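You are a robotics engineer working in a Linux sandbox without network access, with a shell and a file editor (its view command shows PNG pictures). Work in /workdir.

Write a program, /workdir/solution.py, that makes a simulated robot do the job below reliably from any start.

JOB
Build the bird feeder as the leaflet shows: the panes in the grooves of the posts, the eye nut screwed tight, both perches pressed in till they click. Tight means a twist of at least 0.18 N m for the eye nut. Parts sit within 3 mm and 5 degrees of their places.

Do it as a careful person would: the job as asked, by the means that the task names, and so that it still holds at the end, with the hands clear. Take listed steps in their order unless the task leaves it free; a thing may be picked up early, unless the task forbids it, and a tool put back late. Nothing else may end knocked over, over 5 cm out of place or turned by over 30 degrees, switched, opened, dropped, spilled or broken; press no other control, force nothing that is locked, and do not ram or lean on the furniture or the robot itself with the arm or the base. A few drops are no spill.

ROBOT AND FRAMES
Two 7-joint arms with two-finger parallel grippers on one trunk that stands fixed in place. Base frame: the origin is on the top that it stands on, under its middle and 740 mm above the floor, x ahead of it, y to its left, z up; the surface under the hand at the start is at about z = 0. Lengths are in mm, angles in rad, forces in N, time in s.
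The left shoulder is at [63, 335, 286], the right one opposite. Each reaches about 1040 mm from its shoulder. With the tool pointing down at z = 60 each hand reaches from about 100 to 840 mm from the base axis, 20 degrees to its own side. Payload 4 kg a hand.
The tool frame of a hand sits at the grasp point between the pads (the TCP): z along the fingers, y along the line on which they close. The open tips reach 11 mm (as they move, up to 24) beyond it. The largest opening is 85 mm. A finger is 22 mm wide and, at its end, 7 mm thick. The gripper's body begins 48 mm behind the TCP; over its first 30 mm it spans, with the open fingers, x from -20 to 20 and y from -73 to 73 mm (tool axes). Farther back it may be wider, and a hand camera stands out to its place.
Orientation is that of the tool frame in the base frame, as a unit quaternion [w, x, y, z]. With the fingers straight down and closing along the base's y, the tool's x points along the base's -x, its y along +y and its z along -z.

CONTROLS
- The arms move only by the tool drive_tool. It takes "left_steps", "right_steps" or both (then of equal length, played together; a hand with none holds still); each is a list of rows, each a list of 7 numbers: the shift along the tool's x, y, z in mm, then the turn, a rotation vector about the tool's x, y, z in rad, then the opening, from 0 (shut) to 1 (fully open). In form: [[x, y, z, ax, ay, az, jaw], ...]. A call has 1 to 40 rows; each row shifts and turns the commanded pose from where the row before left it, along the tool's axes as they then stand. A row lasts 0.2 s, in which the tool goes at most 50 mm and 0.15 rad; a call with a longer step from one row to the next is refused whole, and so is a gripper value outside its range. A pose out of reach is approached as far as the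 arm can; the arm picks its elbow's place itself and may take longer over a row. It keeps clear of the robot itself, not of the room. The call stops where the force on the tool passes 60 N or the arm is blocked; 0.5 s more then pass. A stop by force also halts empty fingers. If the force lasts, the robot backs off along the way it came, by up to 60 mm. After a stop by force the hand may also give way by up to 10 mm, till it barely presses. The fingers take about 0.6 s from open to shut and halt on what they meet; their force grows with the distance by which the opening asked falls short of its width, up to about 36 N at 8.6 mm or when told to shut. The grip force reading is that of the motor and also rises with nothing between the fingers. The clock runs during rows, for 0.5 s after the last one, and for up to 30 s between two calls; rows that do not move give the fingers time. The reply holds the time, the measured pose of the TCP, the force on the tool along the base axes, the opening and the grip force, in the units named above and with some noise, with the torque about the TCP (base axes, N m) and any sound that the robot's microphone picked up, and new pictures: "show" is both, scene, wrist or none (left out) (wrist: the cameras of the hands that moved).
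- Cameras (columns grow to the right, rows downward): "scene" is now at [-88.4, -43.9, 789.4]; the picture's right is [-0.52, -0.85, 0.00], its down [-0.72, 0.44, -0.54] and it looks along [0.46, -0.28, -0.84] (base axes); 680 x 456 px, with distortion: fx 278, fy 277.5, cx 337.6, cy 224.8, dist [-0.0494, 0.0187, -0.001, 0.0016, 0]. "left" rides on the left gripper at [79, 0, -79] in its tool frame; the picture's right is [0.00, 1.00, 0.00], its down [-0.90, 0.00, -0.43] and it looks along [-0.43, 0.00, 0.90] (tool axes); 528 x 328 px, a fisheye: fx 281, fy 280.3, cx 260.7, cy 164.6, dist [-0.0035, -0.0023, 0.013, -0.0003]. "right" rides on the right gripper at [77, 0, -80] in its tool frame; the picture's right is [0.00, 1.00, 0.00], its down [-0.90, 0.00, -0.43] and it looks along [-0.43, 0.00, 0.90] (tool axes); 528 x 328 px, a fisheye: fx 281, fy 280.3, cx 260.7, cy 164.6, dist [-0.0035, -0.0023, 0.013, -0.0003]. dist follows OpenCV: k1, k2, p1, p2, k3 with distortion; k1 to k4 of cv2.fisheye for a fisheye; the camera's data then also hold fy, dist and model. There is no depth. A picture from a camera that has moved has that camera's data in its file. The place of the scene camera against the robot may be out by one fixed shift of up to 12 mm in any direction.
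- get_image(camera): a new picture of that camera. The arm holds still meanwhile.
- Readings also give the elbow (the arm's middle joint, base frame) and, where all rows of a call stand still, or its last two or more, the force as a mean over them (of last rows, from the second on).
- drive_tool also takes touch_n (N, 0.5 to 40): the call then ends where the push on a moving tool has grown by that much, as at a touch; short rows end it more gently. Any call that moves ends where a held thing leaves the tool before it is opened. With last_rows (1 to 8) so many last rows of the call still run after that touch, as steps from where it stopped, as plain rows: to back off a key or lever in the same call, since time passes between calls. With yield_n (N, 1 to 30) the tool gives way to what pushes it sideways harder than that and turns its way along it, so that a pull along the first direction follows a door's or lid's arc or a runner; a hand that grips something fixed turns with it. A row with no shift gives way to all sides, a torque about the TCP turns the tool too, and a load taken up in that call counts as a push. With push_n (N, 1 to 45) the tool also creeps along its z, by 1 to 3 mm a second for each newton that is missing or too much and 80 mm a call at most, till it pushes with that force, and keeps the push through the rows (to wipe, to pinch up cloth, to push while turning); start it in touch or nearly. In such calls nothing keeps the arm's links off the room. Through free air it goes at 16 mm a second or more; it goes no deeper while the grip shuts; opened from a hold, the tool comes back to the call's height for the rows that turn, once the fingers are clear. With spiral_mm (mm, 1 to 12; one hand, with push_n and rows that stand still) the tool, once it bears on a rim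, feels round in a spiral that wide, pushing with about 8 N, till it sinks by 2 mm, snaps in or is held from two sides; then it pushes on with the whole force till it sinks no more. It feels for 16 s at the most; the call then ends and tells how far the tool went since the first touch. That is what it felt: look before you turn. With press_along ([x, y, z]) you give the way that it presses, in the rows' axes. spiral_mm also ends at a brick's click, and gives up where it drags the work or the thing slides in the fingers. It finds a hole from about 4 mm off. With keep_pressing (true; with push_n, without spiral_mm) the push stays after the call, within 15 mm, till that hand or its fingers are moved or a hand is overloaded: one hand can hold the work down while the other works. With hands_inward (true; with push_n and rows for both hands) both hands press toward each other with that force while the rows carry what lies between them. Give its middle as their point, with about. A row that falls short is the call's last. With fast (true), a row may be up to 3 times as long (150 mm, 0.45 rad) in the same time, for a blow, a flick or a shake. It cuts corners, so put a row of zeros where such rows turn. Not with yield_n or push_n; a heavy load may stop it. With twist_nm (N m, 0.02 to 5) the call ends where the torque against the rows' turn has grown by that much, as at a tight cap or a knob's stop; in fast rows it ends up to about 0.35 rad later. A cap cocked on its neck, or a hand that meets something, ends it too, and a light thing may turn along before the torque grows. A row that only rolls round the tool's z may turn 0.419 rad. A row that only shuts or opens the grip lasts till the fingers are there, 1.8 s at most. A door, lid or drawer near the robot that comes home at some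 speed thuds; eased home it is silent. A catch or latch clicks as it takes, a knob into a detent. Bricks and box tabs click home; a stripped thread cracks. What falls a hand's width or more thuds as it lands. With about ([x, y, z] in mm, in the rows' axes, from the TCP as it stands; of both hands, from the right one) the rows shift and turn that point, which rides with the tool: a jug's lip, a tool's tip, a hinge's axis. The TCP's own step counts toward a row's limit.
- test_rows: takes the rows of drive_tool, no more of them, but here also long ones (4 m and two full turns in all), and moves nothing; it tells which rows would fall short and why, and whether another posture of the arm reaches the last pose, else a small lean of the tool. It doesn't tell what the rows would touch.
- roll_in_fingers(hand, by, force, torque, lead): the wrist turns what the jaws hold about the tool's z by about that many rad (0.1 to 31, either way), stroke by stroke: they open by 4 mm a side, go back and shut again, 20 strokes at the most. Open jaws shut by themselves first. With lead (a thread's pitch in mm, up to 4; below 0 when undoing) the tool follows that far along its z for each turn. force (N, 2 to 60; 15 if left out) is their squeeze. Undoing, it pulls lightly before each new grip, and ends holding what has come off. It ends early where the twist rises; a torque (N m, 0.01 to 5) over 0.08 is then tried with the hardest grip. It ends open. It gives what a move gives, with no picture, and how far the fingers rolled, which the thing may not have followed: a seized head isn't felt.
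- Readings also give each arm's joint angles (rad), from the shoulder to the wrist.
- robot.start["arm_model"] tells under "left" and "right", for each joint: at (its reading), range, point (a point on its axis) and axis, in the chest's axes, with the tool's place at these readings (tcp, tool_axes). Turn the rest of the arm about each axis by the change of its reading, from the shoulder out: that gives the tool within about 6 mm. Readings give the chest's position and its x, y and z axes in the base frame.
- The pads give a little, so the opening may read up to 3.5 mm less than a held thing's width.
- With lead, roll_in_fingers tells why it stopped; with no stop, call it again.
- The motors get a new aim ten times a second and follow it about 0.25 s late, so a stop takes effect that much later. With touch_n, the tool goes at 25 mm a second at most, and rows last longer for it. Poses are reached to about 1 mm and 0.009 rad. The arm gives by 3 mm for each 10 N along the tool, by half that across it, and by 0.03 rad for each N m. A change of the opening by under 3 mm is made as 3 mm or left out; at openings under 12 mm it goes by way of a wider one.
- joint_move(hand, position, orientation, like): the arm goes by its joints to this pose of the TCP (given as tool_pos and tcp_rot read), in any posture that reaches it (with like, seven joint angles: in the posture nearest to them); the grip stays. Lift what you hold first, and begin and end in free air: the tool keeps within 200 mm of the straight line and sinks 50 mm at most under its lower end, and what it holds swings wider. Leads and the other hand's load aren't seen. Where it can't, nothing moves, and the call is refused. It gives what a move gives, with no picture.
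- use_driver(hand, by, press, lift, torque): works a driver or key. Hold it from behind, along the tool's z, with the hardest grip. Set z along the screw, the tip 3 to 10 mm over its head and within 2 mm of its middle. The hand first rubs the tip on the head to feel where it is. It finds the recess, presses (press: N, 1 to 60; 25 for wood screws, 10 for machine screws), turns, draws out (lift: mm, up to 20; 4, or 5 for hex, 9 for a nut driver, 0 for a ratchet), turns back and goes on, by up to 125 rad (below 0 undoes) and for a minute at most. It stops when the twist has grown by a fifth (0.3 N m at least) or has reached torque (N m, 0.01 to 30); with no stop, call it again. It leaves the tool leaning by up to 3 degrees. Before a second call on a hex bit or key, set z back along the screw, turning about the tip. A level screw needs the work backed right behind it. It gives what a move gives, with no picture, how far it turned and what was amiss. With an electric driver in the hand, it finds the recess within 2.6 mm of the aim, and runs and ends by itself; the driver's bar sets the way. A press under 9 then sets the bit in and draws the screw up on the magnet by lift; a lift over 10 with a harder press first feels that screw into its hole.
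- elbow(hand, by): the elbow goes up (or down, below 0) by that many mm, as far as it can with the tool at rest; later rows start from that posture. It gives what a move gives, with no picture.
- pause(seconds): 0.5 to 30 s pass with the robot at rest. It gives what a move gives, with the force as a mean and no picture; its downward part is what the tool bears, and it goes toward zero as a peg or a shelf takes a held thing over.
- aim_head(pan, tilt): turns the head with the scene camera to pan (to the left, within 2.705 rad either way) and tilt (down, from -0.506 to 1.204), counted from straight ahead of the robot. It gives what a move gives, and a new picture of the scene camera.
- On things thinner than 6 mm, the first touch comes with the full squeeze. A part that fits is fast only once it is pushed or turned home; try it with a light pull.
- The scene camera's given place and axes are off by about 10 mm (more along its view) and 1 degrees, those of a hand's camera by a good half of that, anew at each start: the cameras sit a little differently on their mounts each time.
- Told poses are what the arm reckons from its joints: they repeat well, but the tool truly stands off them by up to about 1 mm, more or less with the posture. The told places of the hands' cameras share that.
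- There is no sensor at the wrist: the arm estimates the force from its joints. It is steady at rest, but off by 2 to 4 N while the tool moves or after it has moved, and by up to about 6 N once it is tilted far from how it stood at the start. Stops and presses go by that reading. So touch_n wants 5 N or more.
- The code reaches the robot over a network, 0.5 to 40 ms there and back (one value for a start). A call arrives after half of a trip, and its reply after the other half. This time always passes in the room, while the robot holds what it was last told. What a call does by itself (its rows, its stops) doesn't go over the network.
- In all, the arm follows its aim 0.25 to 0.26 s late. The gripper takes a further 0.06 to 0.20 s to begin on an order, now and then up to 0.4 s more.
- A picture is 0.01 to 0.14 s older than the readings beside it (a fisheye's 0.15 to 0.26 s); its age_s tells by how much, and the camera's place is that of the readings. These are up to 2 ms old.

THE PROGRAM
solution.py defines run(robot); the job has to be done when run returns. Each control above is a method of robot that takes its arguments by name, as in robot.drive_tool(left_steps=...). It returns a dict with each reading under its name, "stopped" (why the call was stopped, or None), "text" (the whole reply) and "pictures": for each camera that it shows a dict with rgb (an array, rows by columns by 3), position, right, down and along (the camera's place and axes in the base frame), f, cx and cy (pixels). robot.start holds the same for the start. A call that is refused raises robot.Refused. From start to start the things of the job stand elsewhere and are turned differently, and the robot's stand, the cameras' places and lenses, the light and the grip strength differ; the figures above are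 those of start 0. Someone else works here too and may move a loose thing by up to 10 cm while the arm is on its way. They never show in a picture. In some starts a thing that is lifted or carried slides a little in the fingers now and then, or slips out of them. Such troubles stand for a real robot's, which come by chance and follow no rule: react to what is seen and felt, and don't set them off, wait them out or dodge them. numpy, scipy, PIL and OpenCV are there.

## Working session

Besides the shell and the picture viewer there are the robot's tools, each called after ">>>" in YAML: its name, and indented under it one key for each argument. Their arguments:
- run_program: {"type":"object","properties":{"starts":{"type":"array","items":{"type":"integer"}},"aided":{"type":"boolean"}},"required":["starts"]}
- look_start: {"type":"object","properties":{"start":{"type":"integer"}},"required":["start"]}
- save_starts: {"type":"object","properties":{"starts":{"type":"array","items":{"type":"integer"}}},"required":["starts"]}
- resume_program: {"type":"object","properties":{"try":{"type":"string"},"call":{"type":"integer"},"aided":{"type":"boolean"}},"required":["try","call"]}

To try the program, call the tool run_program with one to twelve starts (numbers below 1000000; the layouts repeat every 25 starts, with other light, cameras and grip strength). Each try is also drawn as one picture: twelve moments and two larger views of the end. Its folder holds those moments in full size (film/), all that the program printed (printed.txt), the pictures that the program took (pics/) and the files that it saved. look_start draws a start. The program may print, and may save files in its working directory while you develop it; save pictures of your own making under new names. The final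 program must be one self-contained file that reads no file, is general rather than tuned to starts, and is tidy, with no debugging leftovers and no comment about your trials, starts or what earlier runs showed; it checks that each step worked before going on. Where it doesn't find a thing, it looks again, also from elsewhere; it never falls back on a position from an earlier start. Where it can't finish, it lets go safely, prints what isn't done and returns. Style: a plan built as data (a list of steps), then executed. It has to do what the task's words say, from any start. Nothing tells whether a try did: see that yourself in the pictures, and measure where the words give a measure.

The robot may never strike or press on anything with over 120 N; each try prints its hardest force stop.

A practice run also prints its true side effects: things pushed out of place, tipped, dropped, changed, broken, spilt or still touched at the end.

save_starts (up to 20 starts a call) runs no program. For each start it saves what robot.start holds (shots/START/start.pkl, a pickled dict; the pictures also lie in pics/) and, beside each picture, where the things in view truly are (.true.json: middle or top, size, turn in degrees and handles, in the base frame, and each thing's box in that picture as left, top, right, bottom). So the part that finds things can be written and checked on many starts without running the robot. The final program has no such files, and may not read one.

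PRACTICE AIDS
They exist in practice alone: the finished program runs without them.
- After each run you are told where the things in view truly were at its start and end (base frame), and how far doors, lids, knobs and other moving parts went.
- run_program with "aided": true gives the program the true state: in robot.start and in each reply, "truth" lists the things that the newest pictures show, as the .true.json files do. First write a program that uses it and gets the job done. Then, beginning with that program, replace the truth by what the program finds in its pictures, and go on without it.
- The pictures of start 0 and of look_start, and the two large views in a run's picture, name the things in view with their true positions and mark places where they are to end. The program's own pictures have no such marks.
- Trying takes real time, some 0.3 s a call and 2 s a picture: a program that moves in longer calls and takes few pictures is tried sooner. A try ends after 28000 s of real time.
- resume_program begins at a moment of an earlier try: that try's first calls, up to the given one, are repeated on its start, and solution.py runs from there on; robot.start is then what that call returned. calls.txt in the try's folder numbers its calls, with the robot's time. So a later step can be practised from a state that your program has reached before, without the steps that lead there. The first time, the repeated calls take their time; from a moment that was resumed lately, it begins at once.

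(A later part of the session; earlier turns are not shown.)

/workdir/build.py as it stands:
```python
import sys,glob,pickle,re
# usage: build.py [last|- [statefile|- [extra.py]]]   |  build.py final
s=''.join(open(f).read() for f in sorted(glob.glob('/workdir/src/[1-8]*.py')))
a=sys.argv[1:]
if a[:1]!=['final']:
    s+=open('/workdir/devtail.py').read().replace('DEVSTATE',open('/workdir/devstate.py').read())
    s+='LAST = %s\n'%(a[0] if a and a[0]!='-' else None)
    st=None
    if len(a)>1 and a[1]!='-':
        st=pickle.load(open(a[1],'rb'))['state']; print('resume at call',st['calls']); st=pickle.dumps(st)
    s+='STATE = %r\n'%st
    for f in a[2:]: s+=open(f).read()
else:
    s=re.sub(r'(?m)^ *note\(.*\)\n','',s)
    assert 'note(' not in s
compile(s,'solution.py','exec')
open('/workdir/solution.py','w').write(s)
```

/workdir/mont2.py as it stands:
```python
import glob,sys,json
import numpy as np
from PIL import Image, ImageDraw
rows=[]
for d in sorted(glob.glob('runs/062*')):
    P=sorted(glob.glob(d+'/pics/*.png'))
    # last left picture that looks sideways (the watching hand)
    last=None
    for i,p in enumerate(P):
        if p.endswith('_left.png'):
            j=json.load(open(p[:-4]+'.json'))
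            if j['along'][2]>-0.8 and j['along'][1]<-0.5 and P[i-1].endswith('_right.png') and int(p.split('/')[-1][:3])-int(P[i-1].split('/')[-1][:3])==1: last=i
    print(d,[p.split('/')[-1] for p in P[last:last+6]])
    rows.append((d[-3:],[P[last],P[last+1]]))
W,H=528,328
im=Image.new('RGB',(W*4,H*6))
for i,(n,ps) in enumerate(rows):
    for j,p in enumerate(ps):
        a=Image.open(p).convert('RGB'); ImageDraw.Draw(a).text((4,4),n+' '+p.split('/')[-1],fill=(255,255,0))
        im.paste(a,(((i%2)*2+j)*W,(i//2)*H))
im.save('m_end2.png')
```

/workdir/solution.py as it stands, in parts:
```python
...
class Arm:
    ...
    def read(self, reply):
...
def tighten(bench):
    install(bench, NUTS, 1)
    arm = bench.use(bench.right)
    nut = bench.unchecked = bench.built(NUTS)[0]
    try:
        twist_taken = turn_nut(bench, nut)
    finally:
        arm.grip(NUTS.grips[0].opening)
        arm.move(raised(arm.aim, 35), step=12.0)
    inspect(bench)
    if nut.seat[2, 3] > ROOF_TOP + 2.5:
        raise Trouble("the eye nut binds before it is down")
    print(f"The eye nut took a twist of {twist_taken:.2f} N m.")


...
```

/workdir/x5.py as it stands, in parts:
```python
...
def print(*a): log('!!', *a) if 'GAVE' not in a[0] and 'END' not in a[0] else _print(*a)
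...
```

```bash
cd /workdir; grep -n "ROD_TOP *[,=]" solution.py | head -3; cat > t78.py <<'E'
import glob,re
import numpy as np
after=[];before=[];strokes=[]
for f in sorted(glob.glob('runs/0[3-6]*/log.txt')):
    L=open(f).read().split('\n'); seen_tw=False; n=0; first=True
    for i,l in enumerate(L):
        if l.strip().startswith('twist'): seen_tw=True; n+=1
        if l.strip().startswith('inspected') and 'eye nut' in L[i-1]:
            z=float(re.search(r'\[(.*?)\]',l).group(1).split()[2])
            (after if seen_tw else before).append((z,f))
            if seen_tw and first: strokes.append(n); first=False
for name,a in(('before',before),('after',after)):
    z=np.array([x[0] for x in a]); print(name,len(z),z.mean().round(2),z.std().round(2),np.sort(z)[:4],np.sort(z)[-8:])
print(np.bincount(strokes))
print(sorted(after)[-5:])
E
python t78.py; grep -n "^def run" -A45 solution.py
```

```text
232:DECK, RAIL_TOP, WALL_TOP, ROD_TOP, ROD_RADIUS = 18.0, 33.0, 30.0, 201.0, 3.0
261:    shape.solid(circle(ROD_RADIUS, DECK, 8), circle(ROD_RADIUS, ROD_TOP, 8), skin=4)
before 56 3.97 1.07 [0.7  1.63 1.63 2.58] [4.89 5.02 5.25 5.33 5.57 6.11 6.46 6.57]
after 29 -0.62 0.9 [-1.96 -1.8  -1.69 -1.66] [0.05 0.06 0.25 0.3  0.43 0.53 0.64 2.04]
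[0 0 0 0 0 0 0 0 0 0 0 0 0 1 3 0 3 1 5 2 1 1 1 1 1 1 1 0 0 2 1 0 0 0 1]
[(0.3, 'runs/064_start241/log.txt'), (0.43, 'runs/064_start234/log.txt'), (0.53, 'runs/064_start234/log.txt'), (0.64, 'runs/064_start241/log.txt'), (2.04, 'runs/064_start234/log.txt')]
2535:def run(robot):
2536-    bench = Bench(robot)
2537-    undone = list(PLAN)
2538-    while undone and carry_out(bench, *undone[0]):
2539-        undone.pop(0)
2540-    carry_out(bench, "set down what the hand holds", empty_hand)
2541-    carry_out(bench, "take the hands away", withdraw)
2542-    print("Not done: " + "; ".join(title for title, *_ in undone) if undone else "The bird feeder is built.")
```

```bash
cd /workdir && grep -n "ROOF_TOP + 2.5" src/*.py && sed -i 's/if nut.seat\[2, 3\] > ROOF_TOP + 2.5:/if nut.seat[2, 3] > NUT_AT + 2.2:/' src/*.py && python build.py final && python lint.py && diff old/final_ctx16a.py solution.py; sed -i "s#runs/062\*#runs/'+sys.argv[1]+'*#" mont2.py && python mont2.py 066 | cut -c1-100
```

```text
src/70_steps.py:127:    if nut.seat[2, 3] > ROOF_TOP + 2.5:
unused: []
long: [] lines 2542
2432c2432
<     if nut.seat[2, 3] > ROOF_TOP + 2.5:
---
>     if nut.seat[2, 3] > NUT_AT + 2.2:
runs/066_start143 ['248_left.png', '255_right.png', '263_right.png', '272_right.png', '275_right.png
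runs/066_start235 ['356_left.png', '363_right.png', '370_right.png', '378_right.png', '381_right.png
runs/066_start242 ['240_left.png', '245_right.png', '252_right.png', '260_right.png', '263_right.png
runs/066_start243 ['296_left.png', '302_right.png', '309_right.png', '317_right.png', '320_right.png
runs/066_start244 ['246_left.png', '250_right.png', '257_right.png', '259_right.png', '267_right.png
runs/066_start245 ['241_left.png', '246_right.png', '253_right.png', '261_right.png', '265_right.png
runs/066_start246 ['282_left.png', '288_right.png', '294_right.png', '296_right.png', '305_right.png
runs/066_start247 ['239_left.png', '247_right.png', '253_right.png', '262_right.png', '265_right.png
```

View /workdir/m_end2.png

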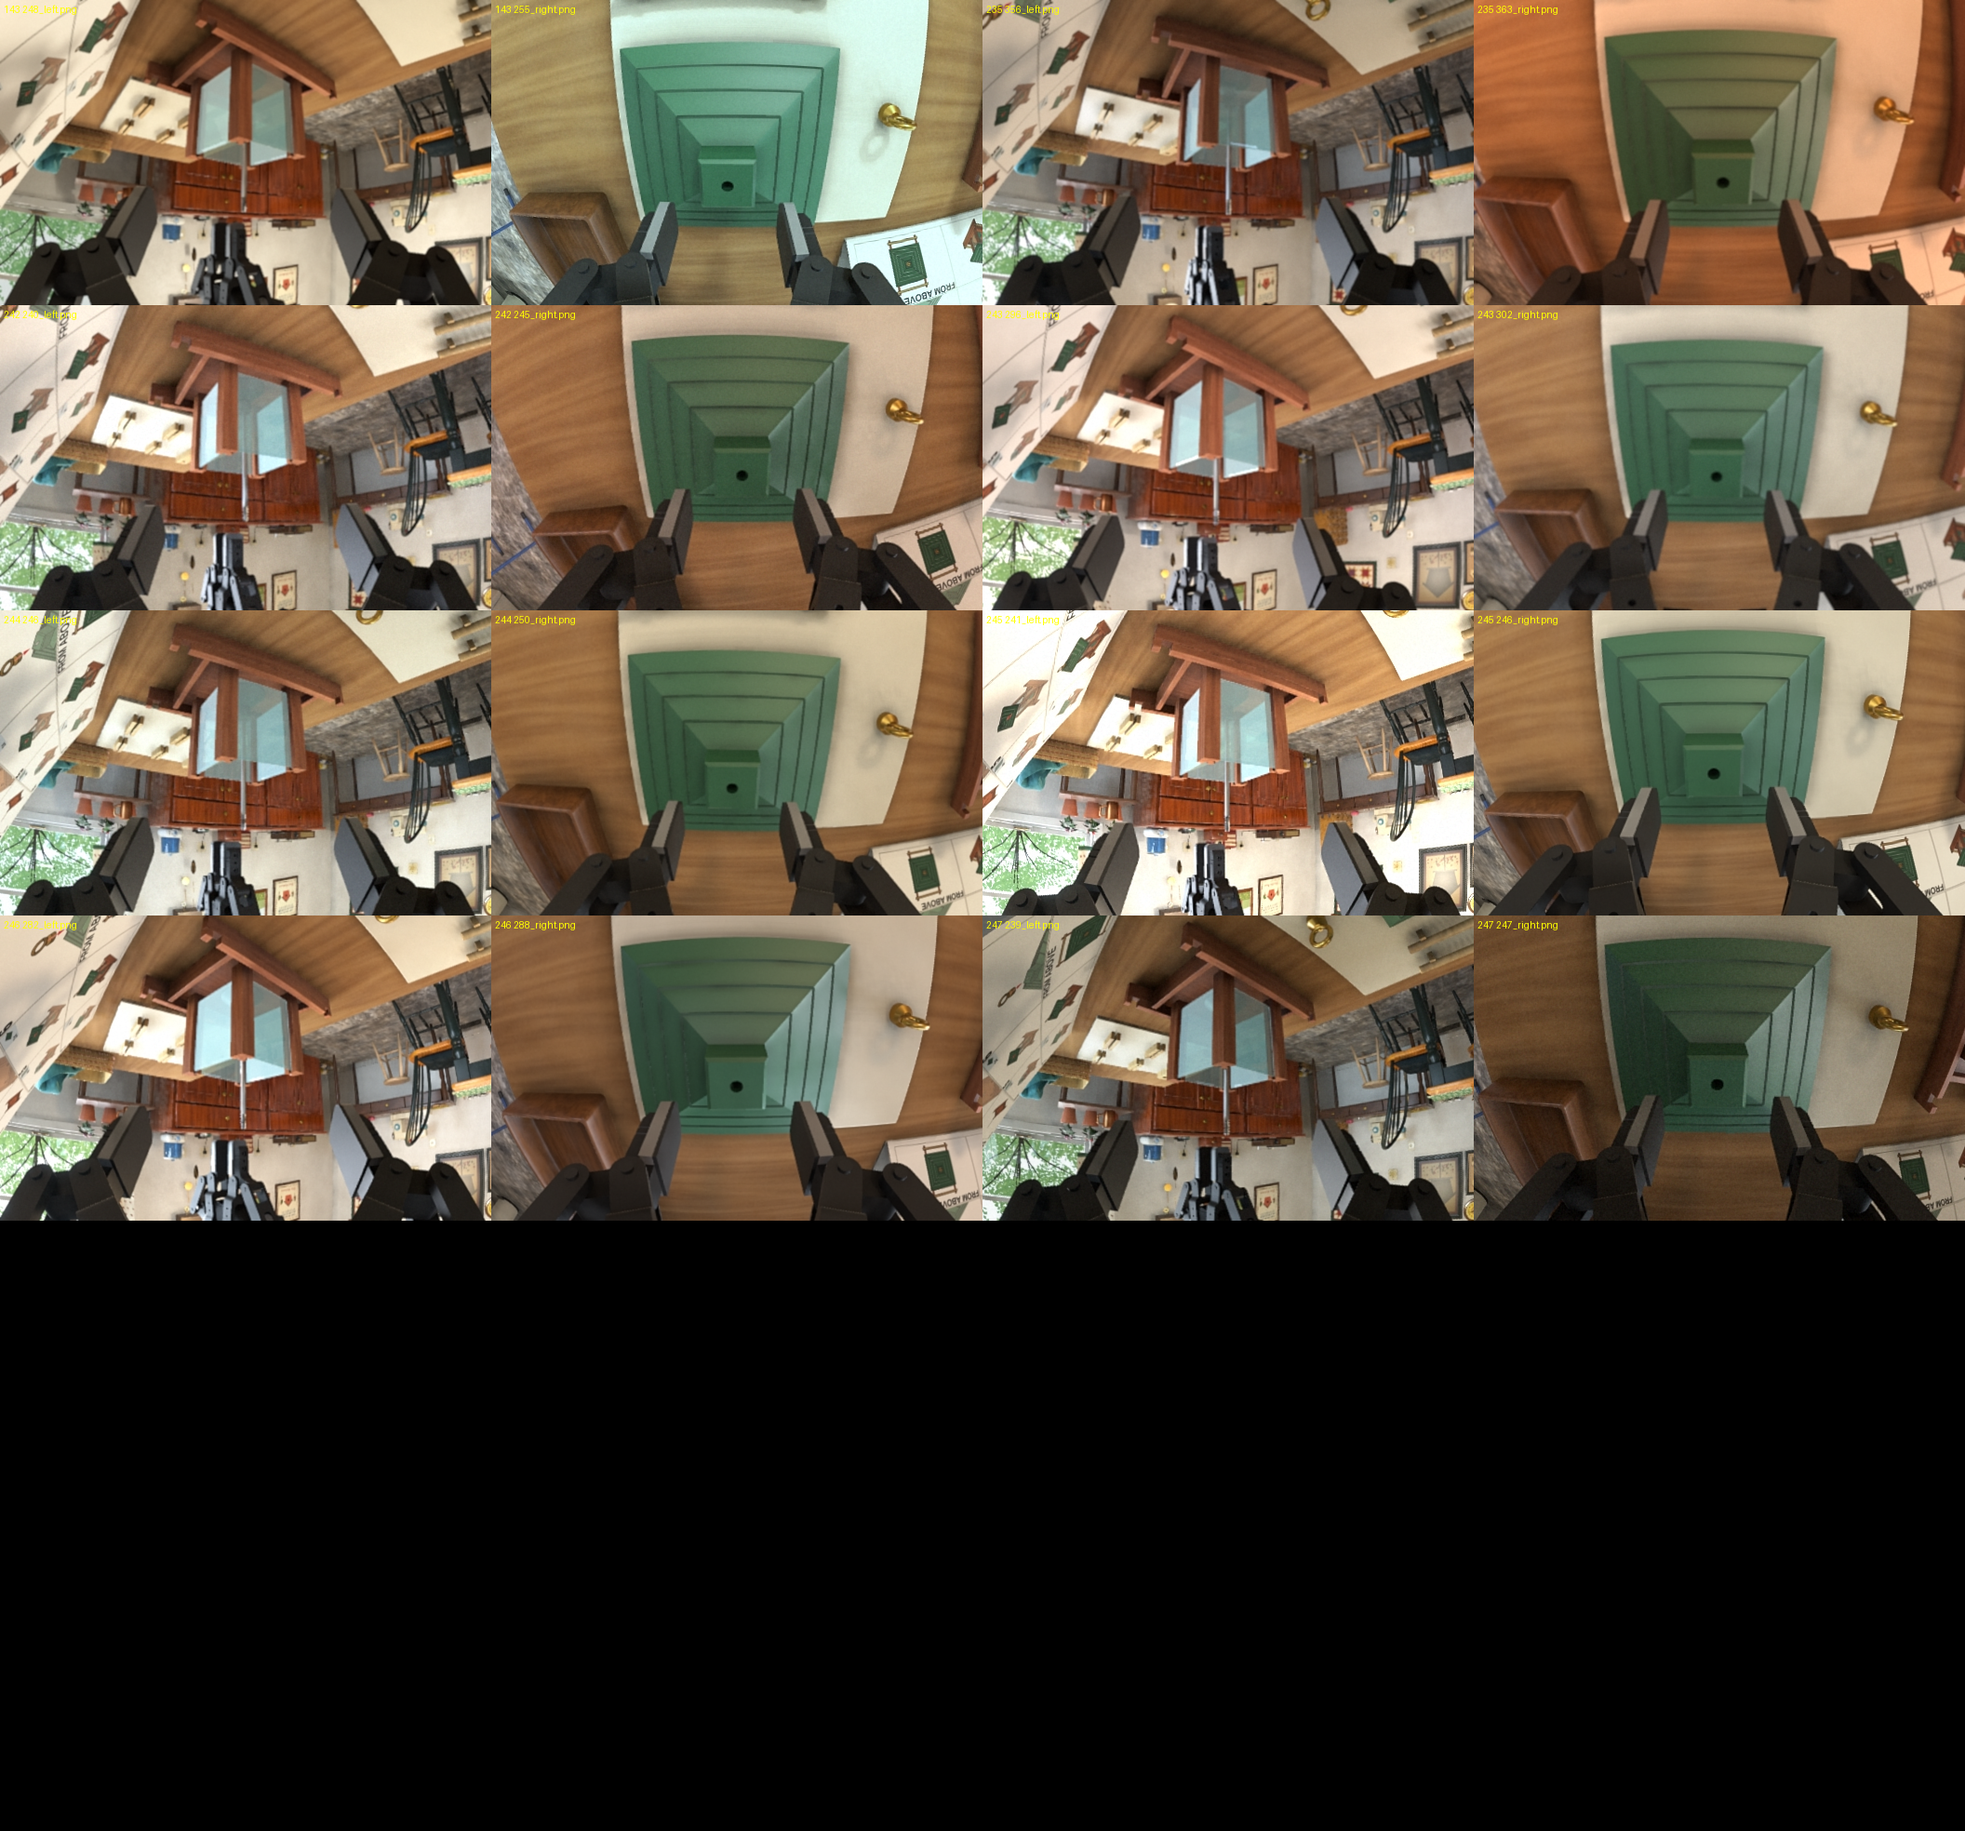

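```bash
cd /workdir && cp solution.py old/final_ctx16b.py && rm -rf old/src_ctx16b && cp -r src old/src_ctx16b; ls runs/066_start243/pics | tr '\n' ' ' | cut -c900-2000; python - <<'E'
import glob
from PIL import Image
P=[p for p in sorted(glob.glob('runs/066_start243/pics/*.png')) if 280<int(p.split('/')[-1][:3])<297]
P+=sorted(glob.glob('runs/066_start243/pics/*.png'))[-3:]
print(P)
im=Image.new('RGB',(528*3,328*2))
for i,p in enumerate(P[-6:]): im.paste(Image.open(p).convert('RGB').resize((528,328)),(i%3*528,i//3*328))
im.save('m243.png')
E
```

```text
t.json 103_right.png 112_right.json 112_right.png 115_right.json 115_right.png 125_right.json 125_right.png 126_left.json 126_left.png 134_right.json 134_right.png 135_left.json 135_left.png 137_right.json 137_right.png 144_right.json 144_right.png 145_left.json 145_left.png 153_right.json 153_right.png 154_left.json 154_left.png 157_right.json 157_right.png 163_right.json 163_right.png 164_left.json 164_left.png 172_right.json 172_right.png 173_left.json 173_left.png 175_right.json 175_right.png 182_right.json 182_right.png 183_left.json 183_left.png 191_right.json 191_right.png 192_left.json 192_left.png 194_right.json 194_right.png 195_left.json 195_left.png 197_right.json 197_right.png 204_right.json 204_right.png 205_left.json 205_left.png 214_right.json 214_right.png 215_left.json 215_left.png 217_right.json 217_right.png 223_right.json 223_right.png 224_left.json 224_left.png 230_right.json 230_right.png 231_left.json 231_left.png 240_right.json 240_right.png 241_left.json 241_left.png 247_right.json 247_right.png 248_left.json 248_left.png 254_right.json 254_right.png 255_left
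['runs/066_start243/pics/284_right.png', 'runs/066_start243/pics/285_left.png', 'runs/066_start243/pics/295_right.png', 'runs/066_start243/pics/296_left.png', 'runs/066_start243/pics/459_left.png', 'runs/066_start243/pics/468_right.png', 'runs/066_start243/pics/484_right.png']
```

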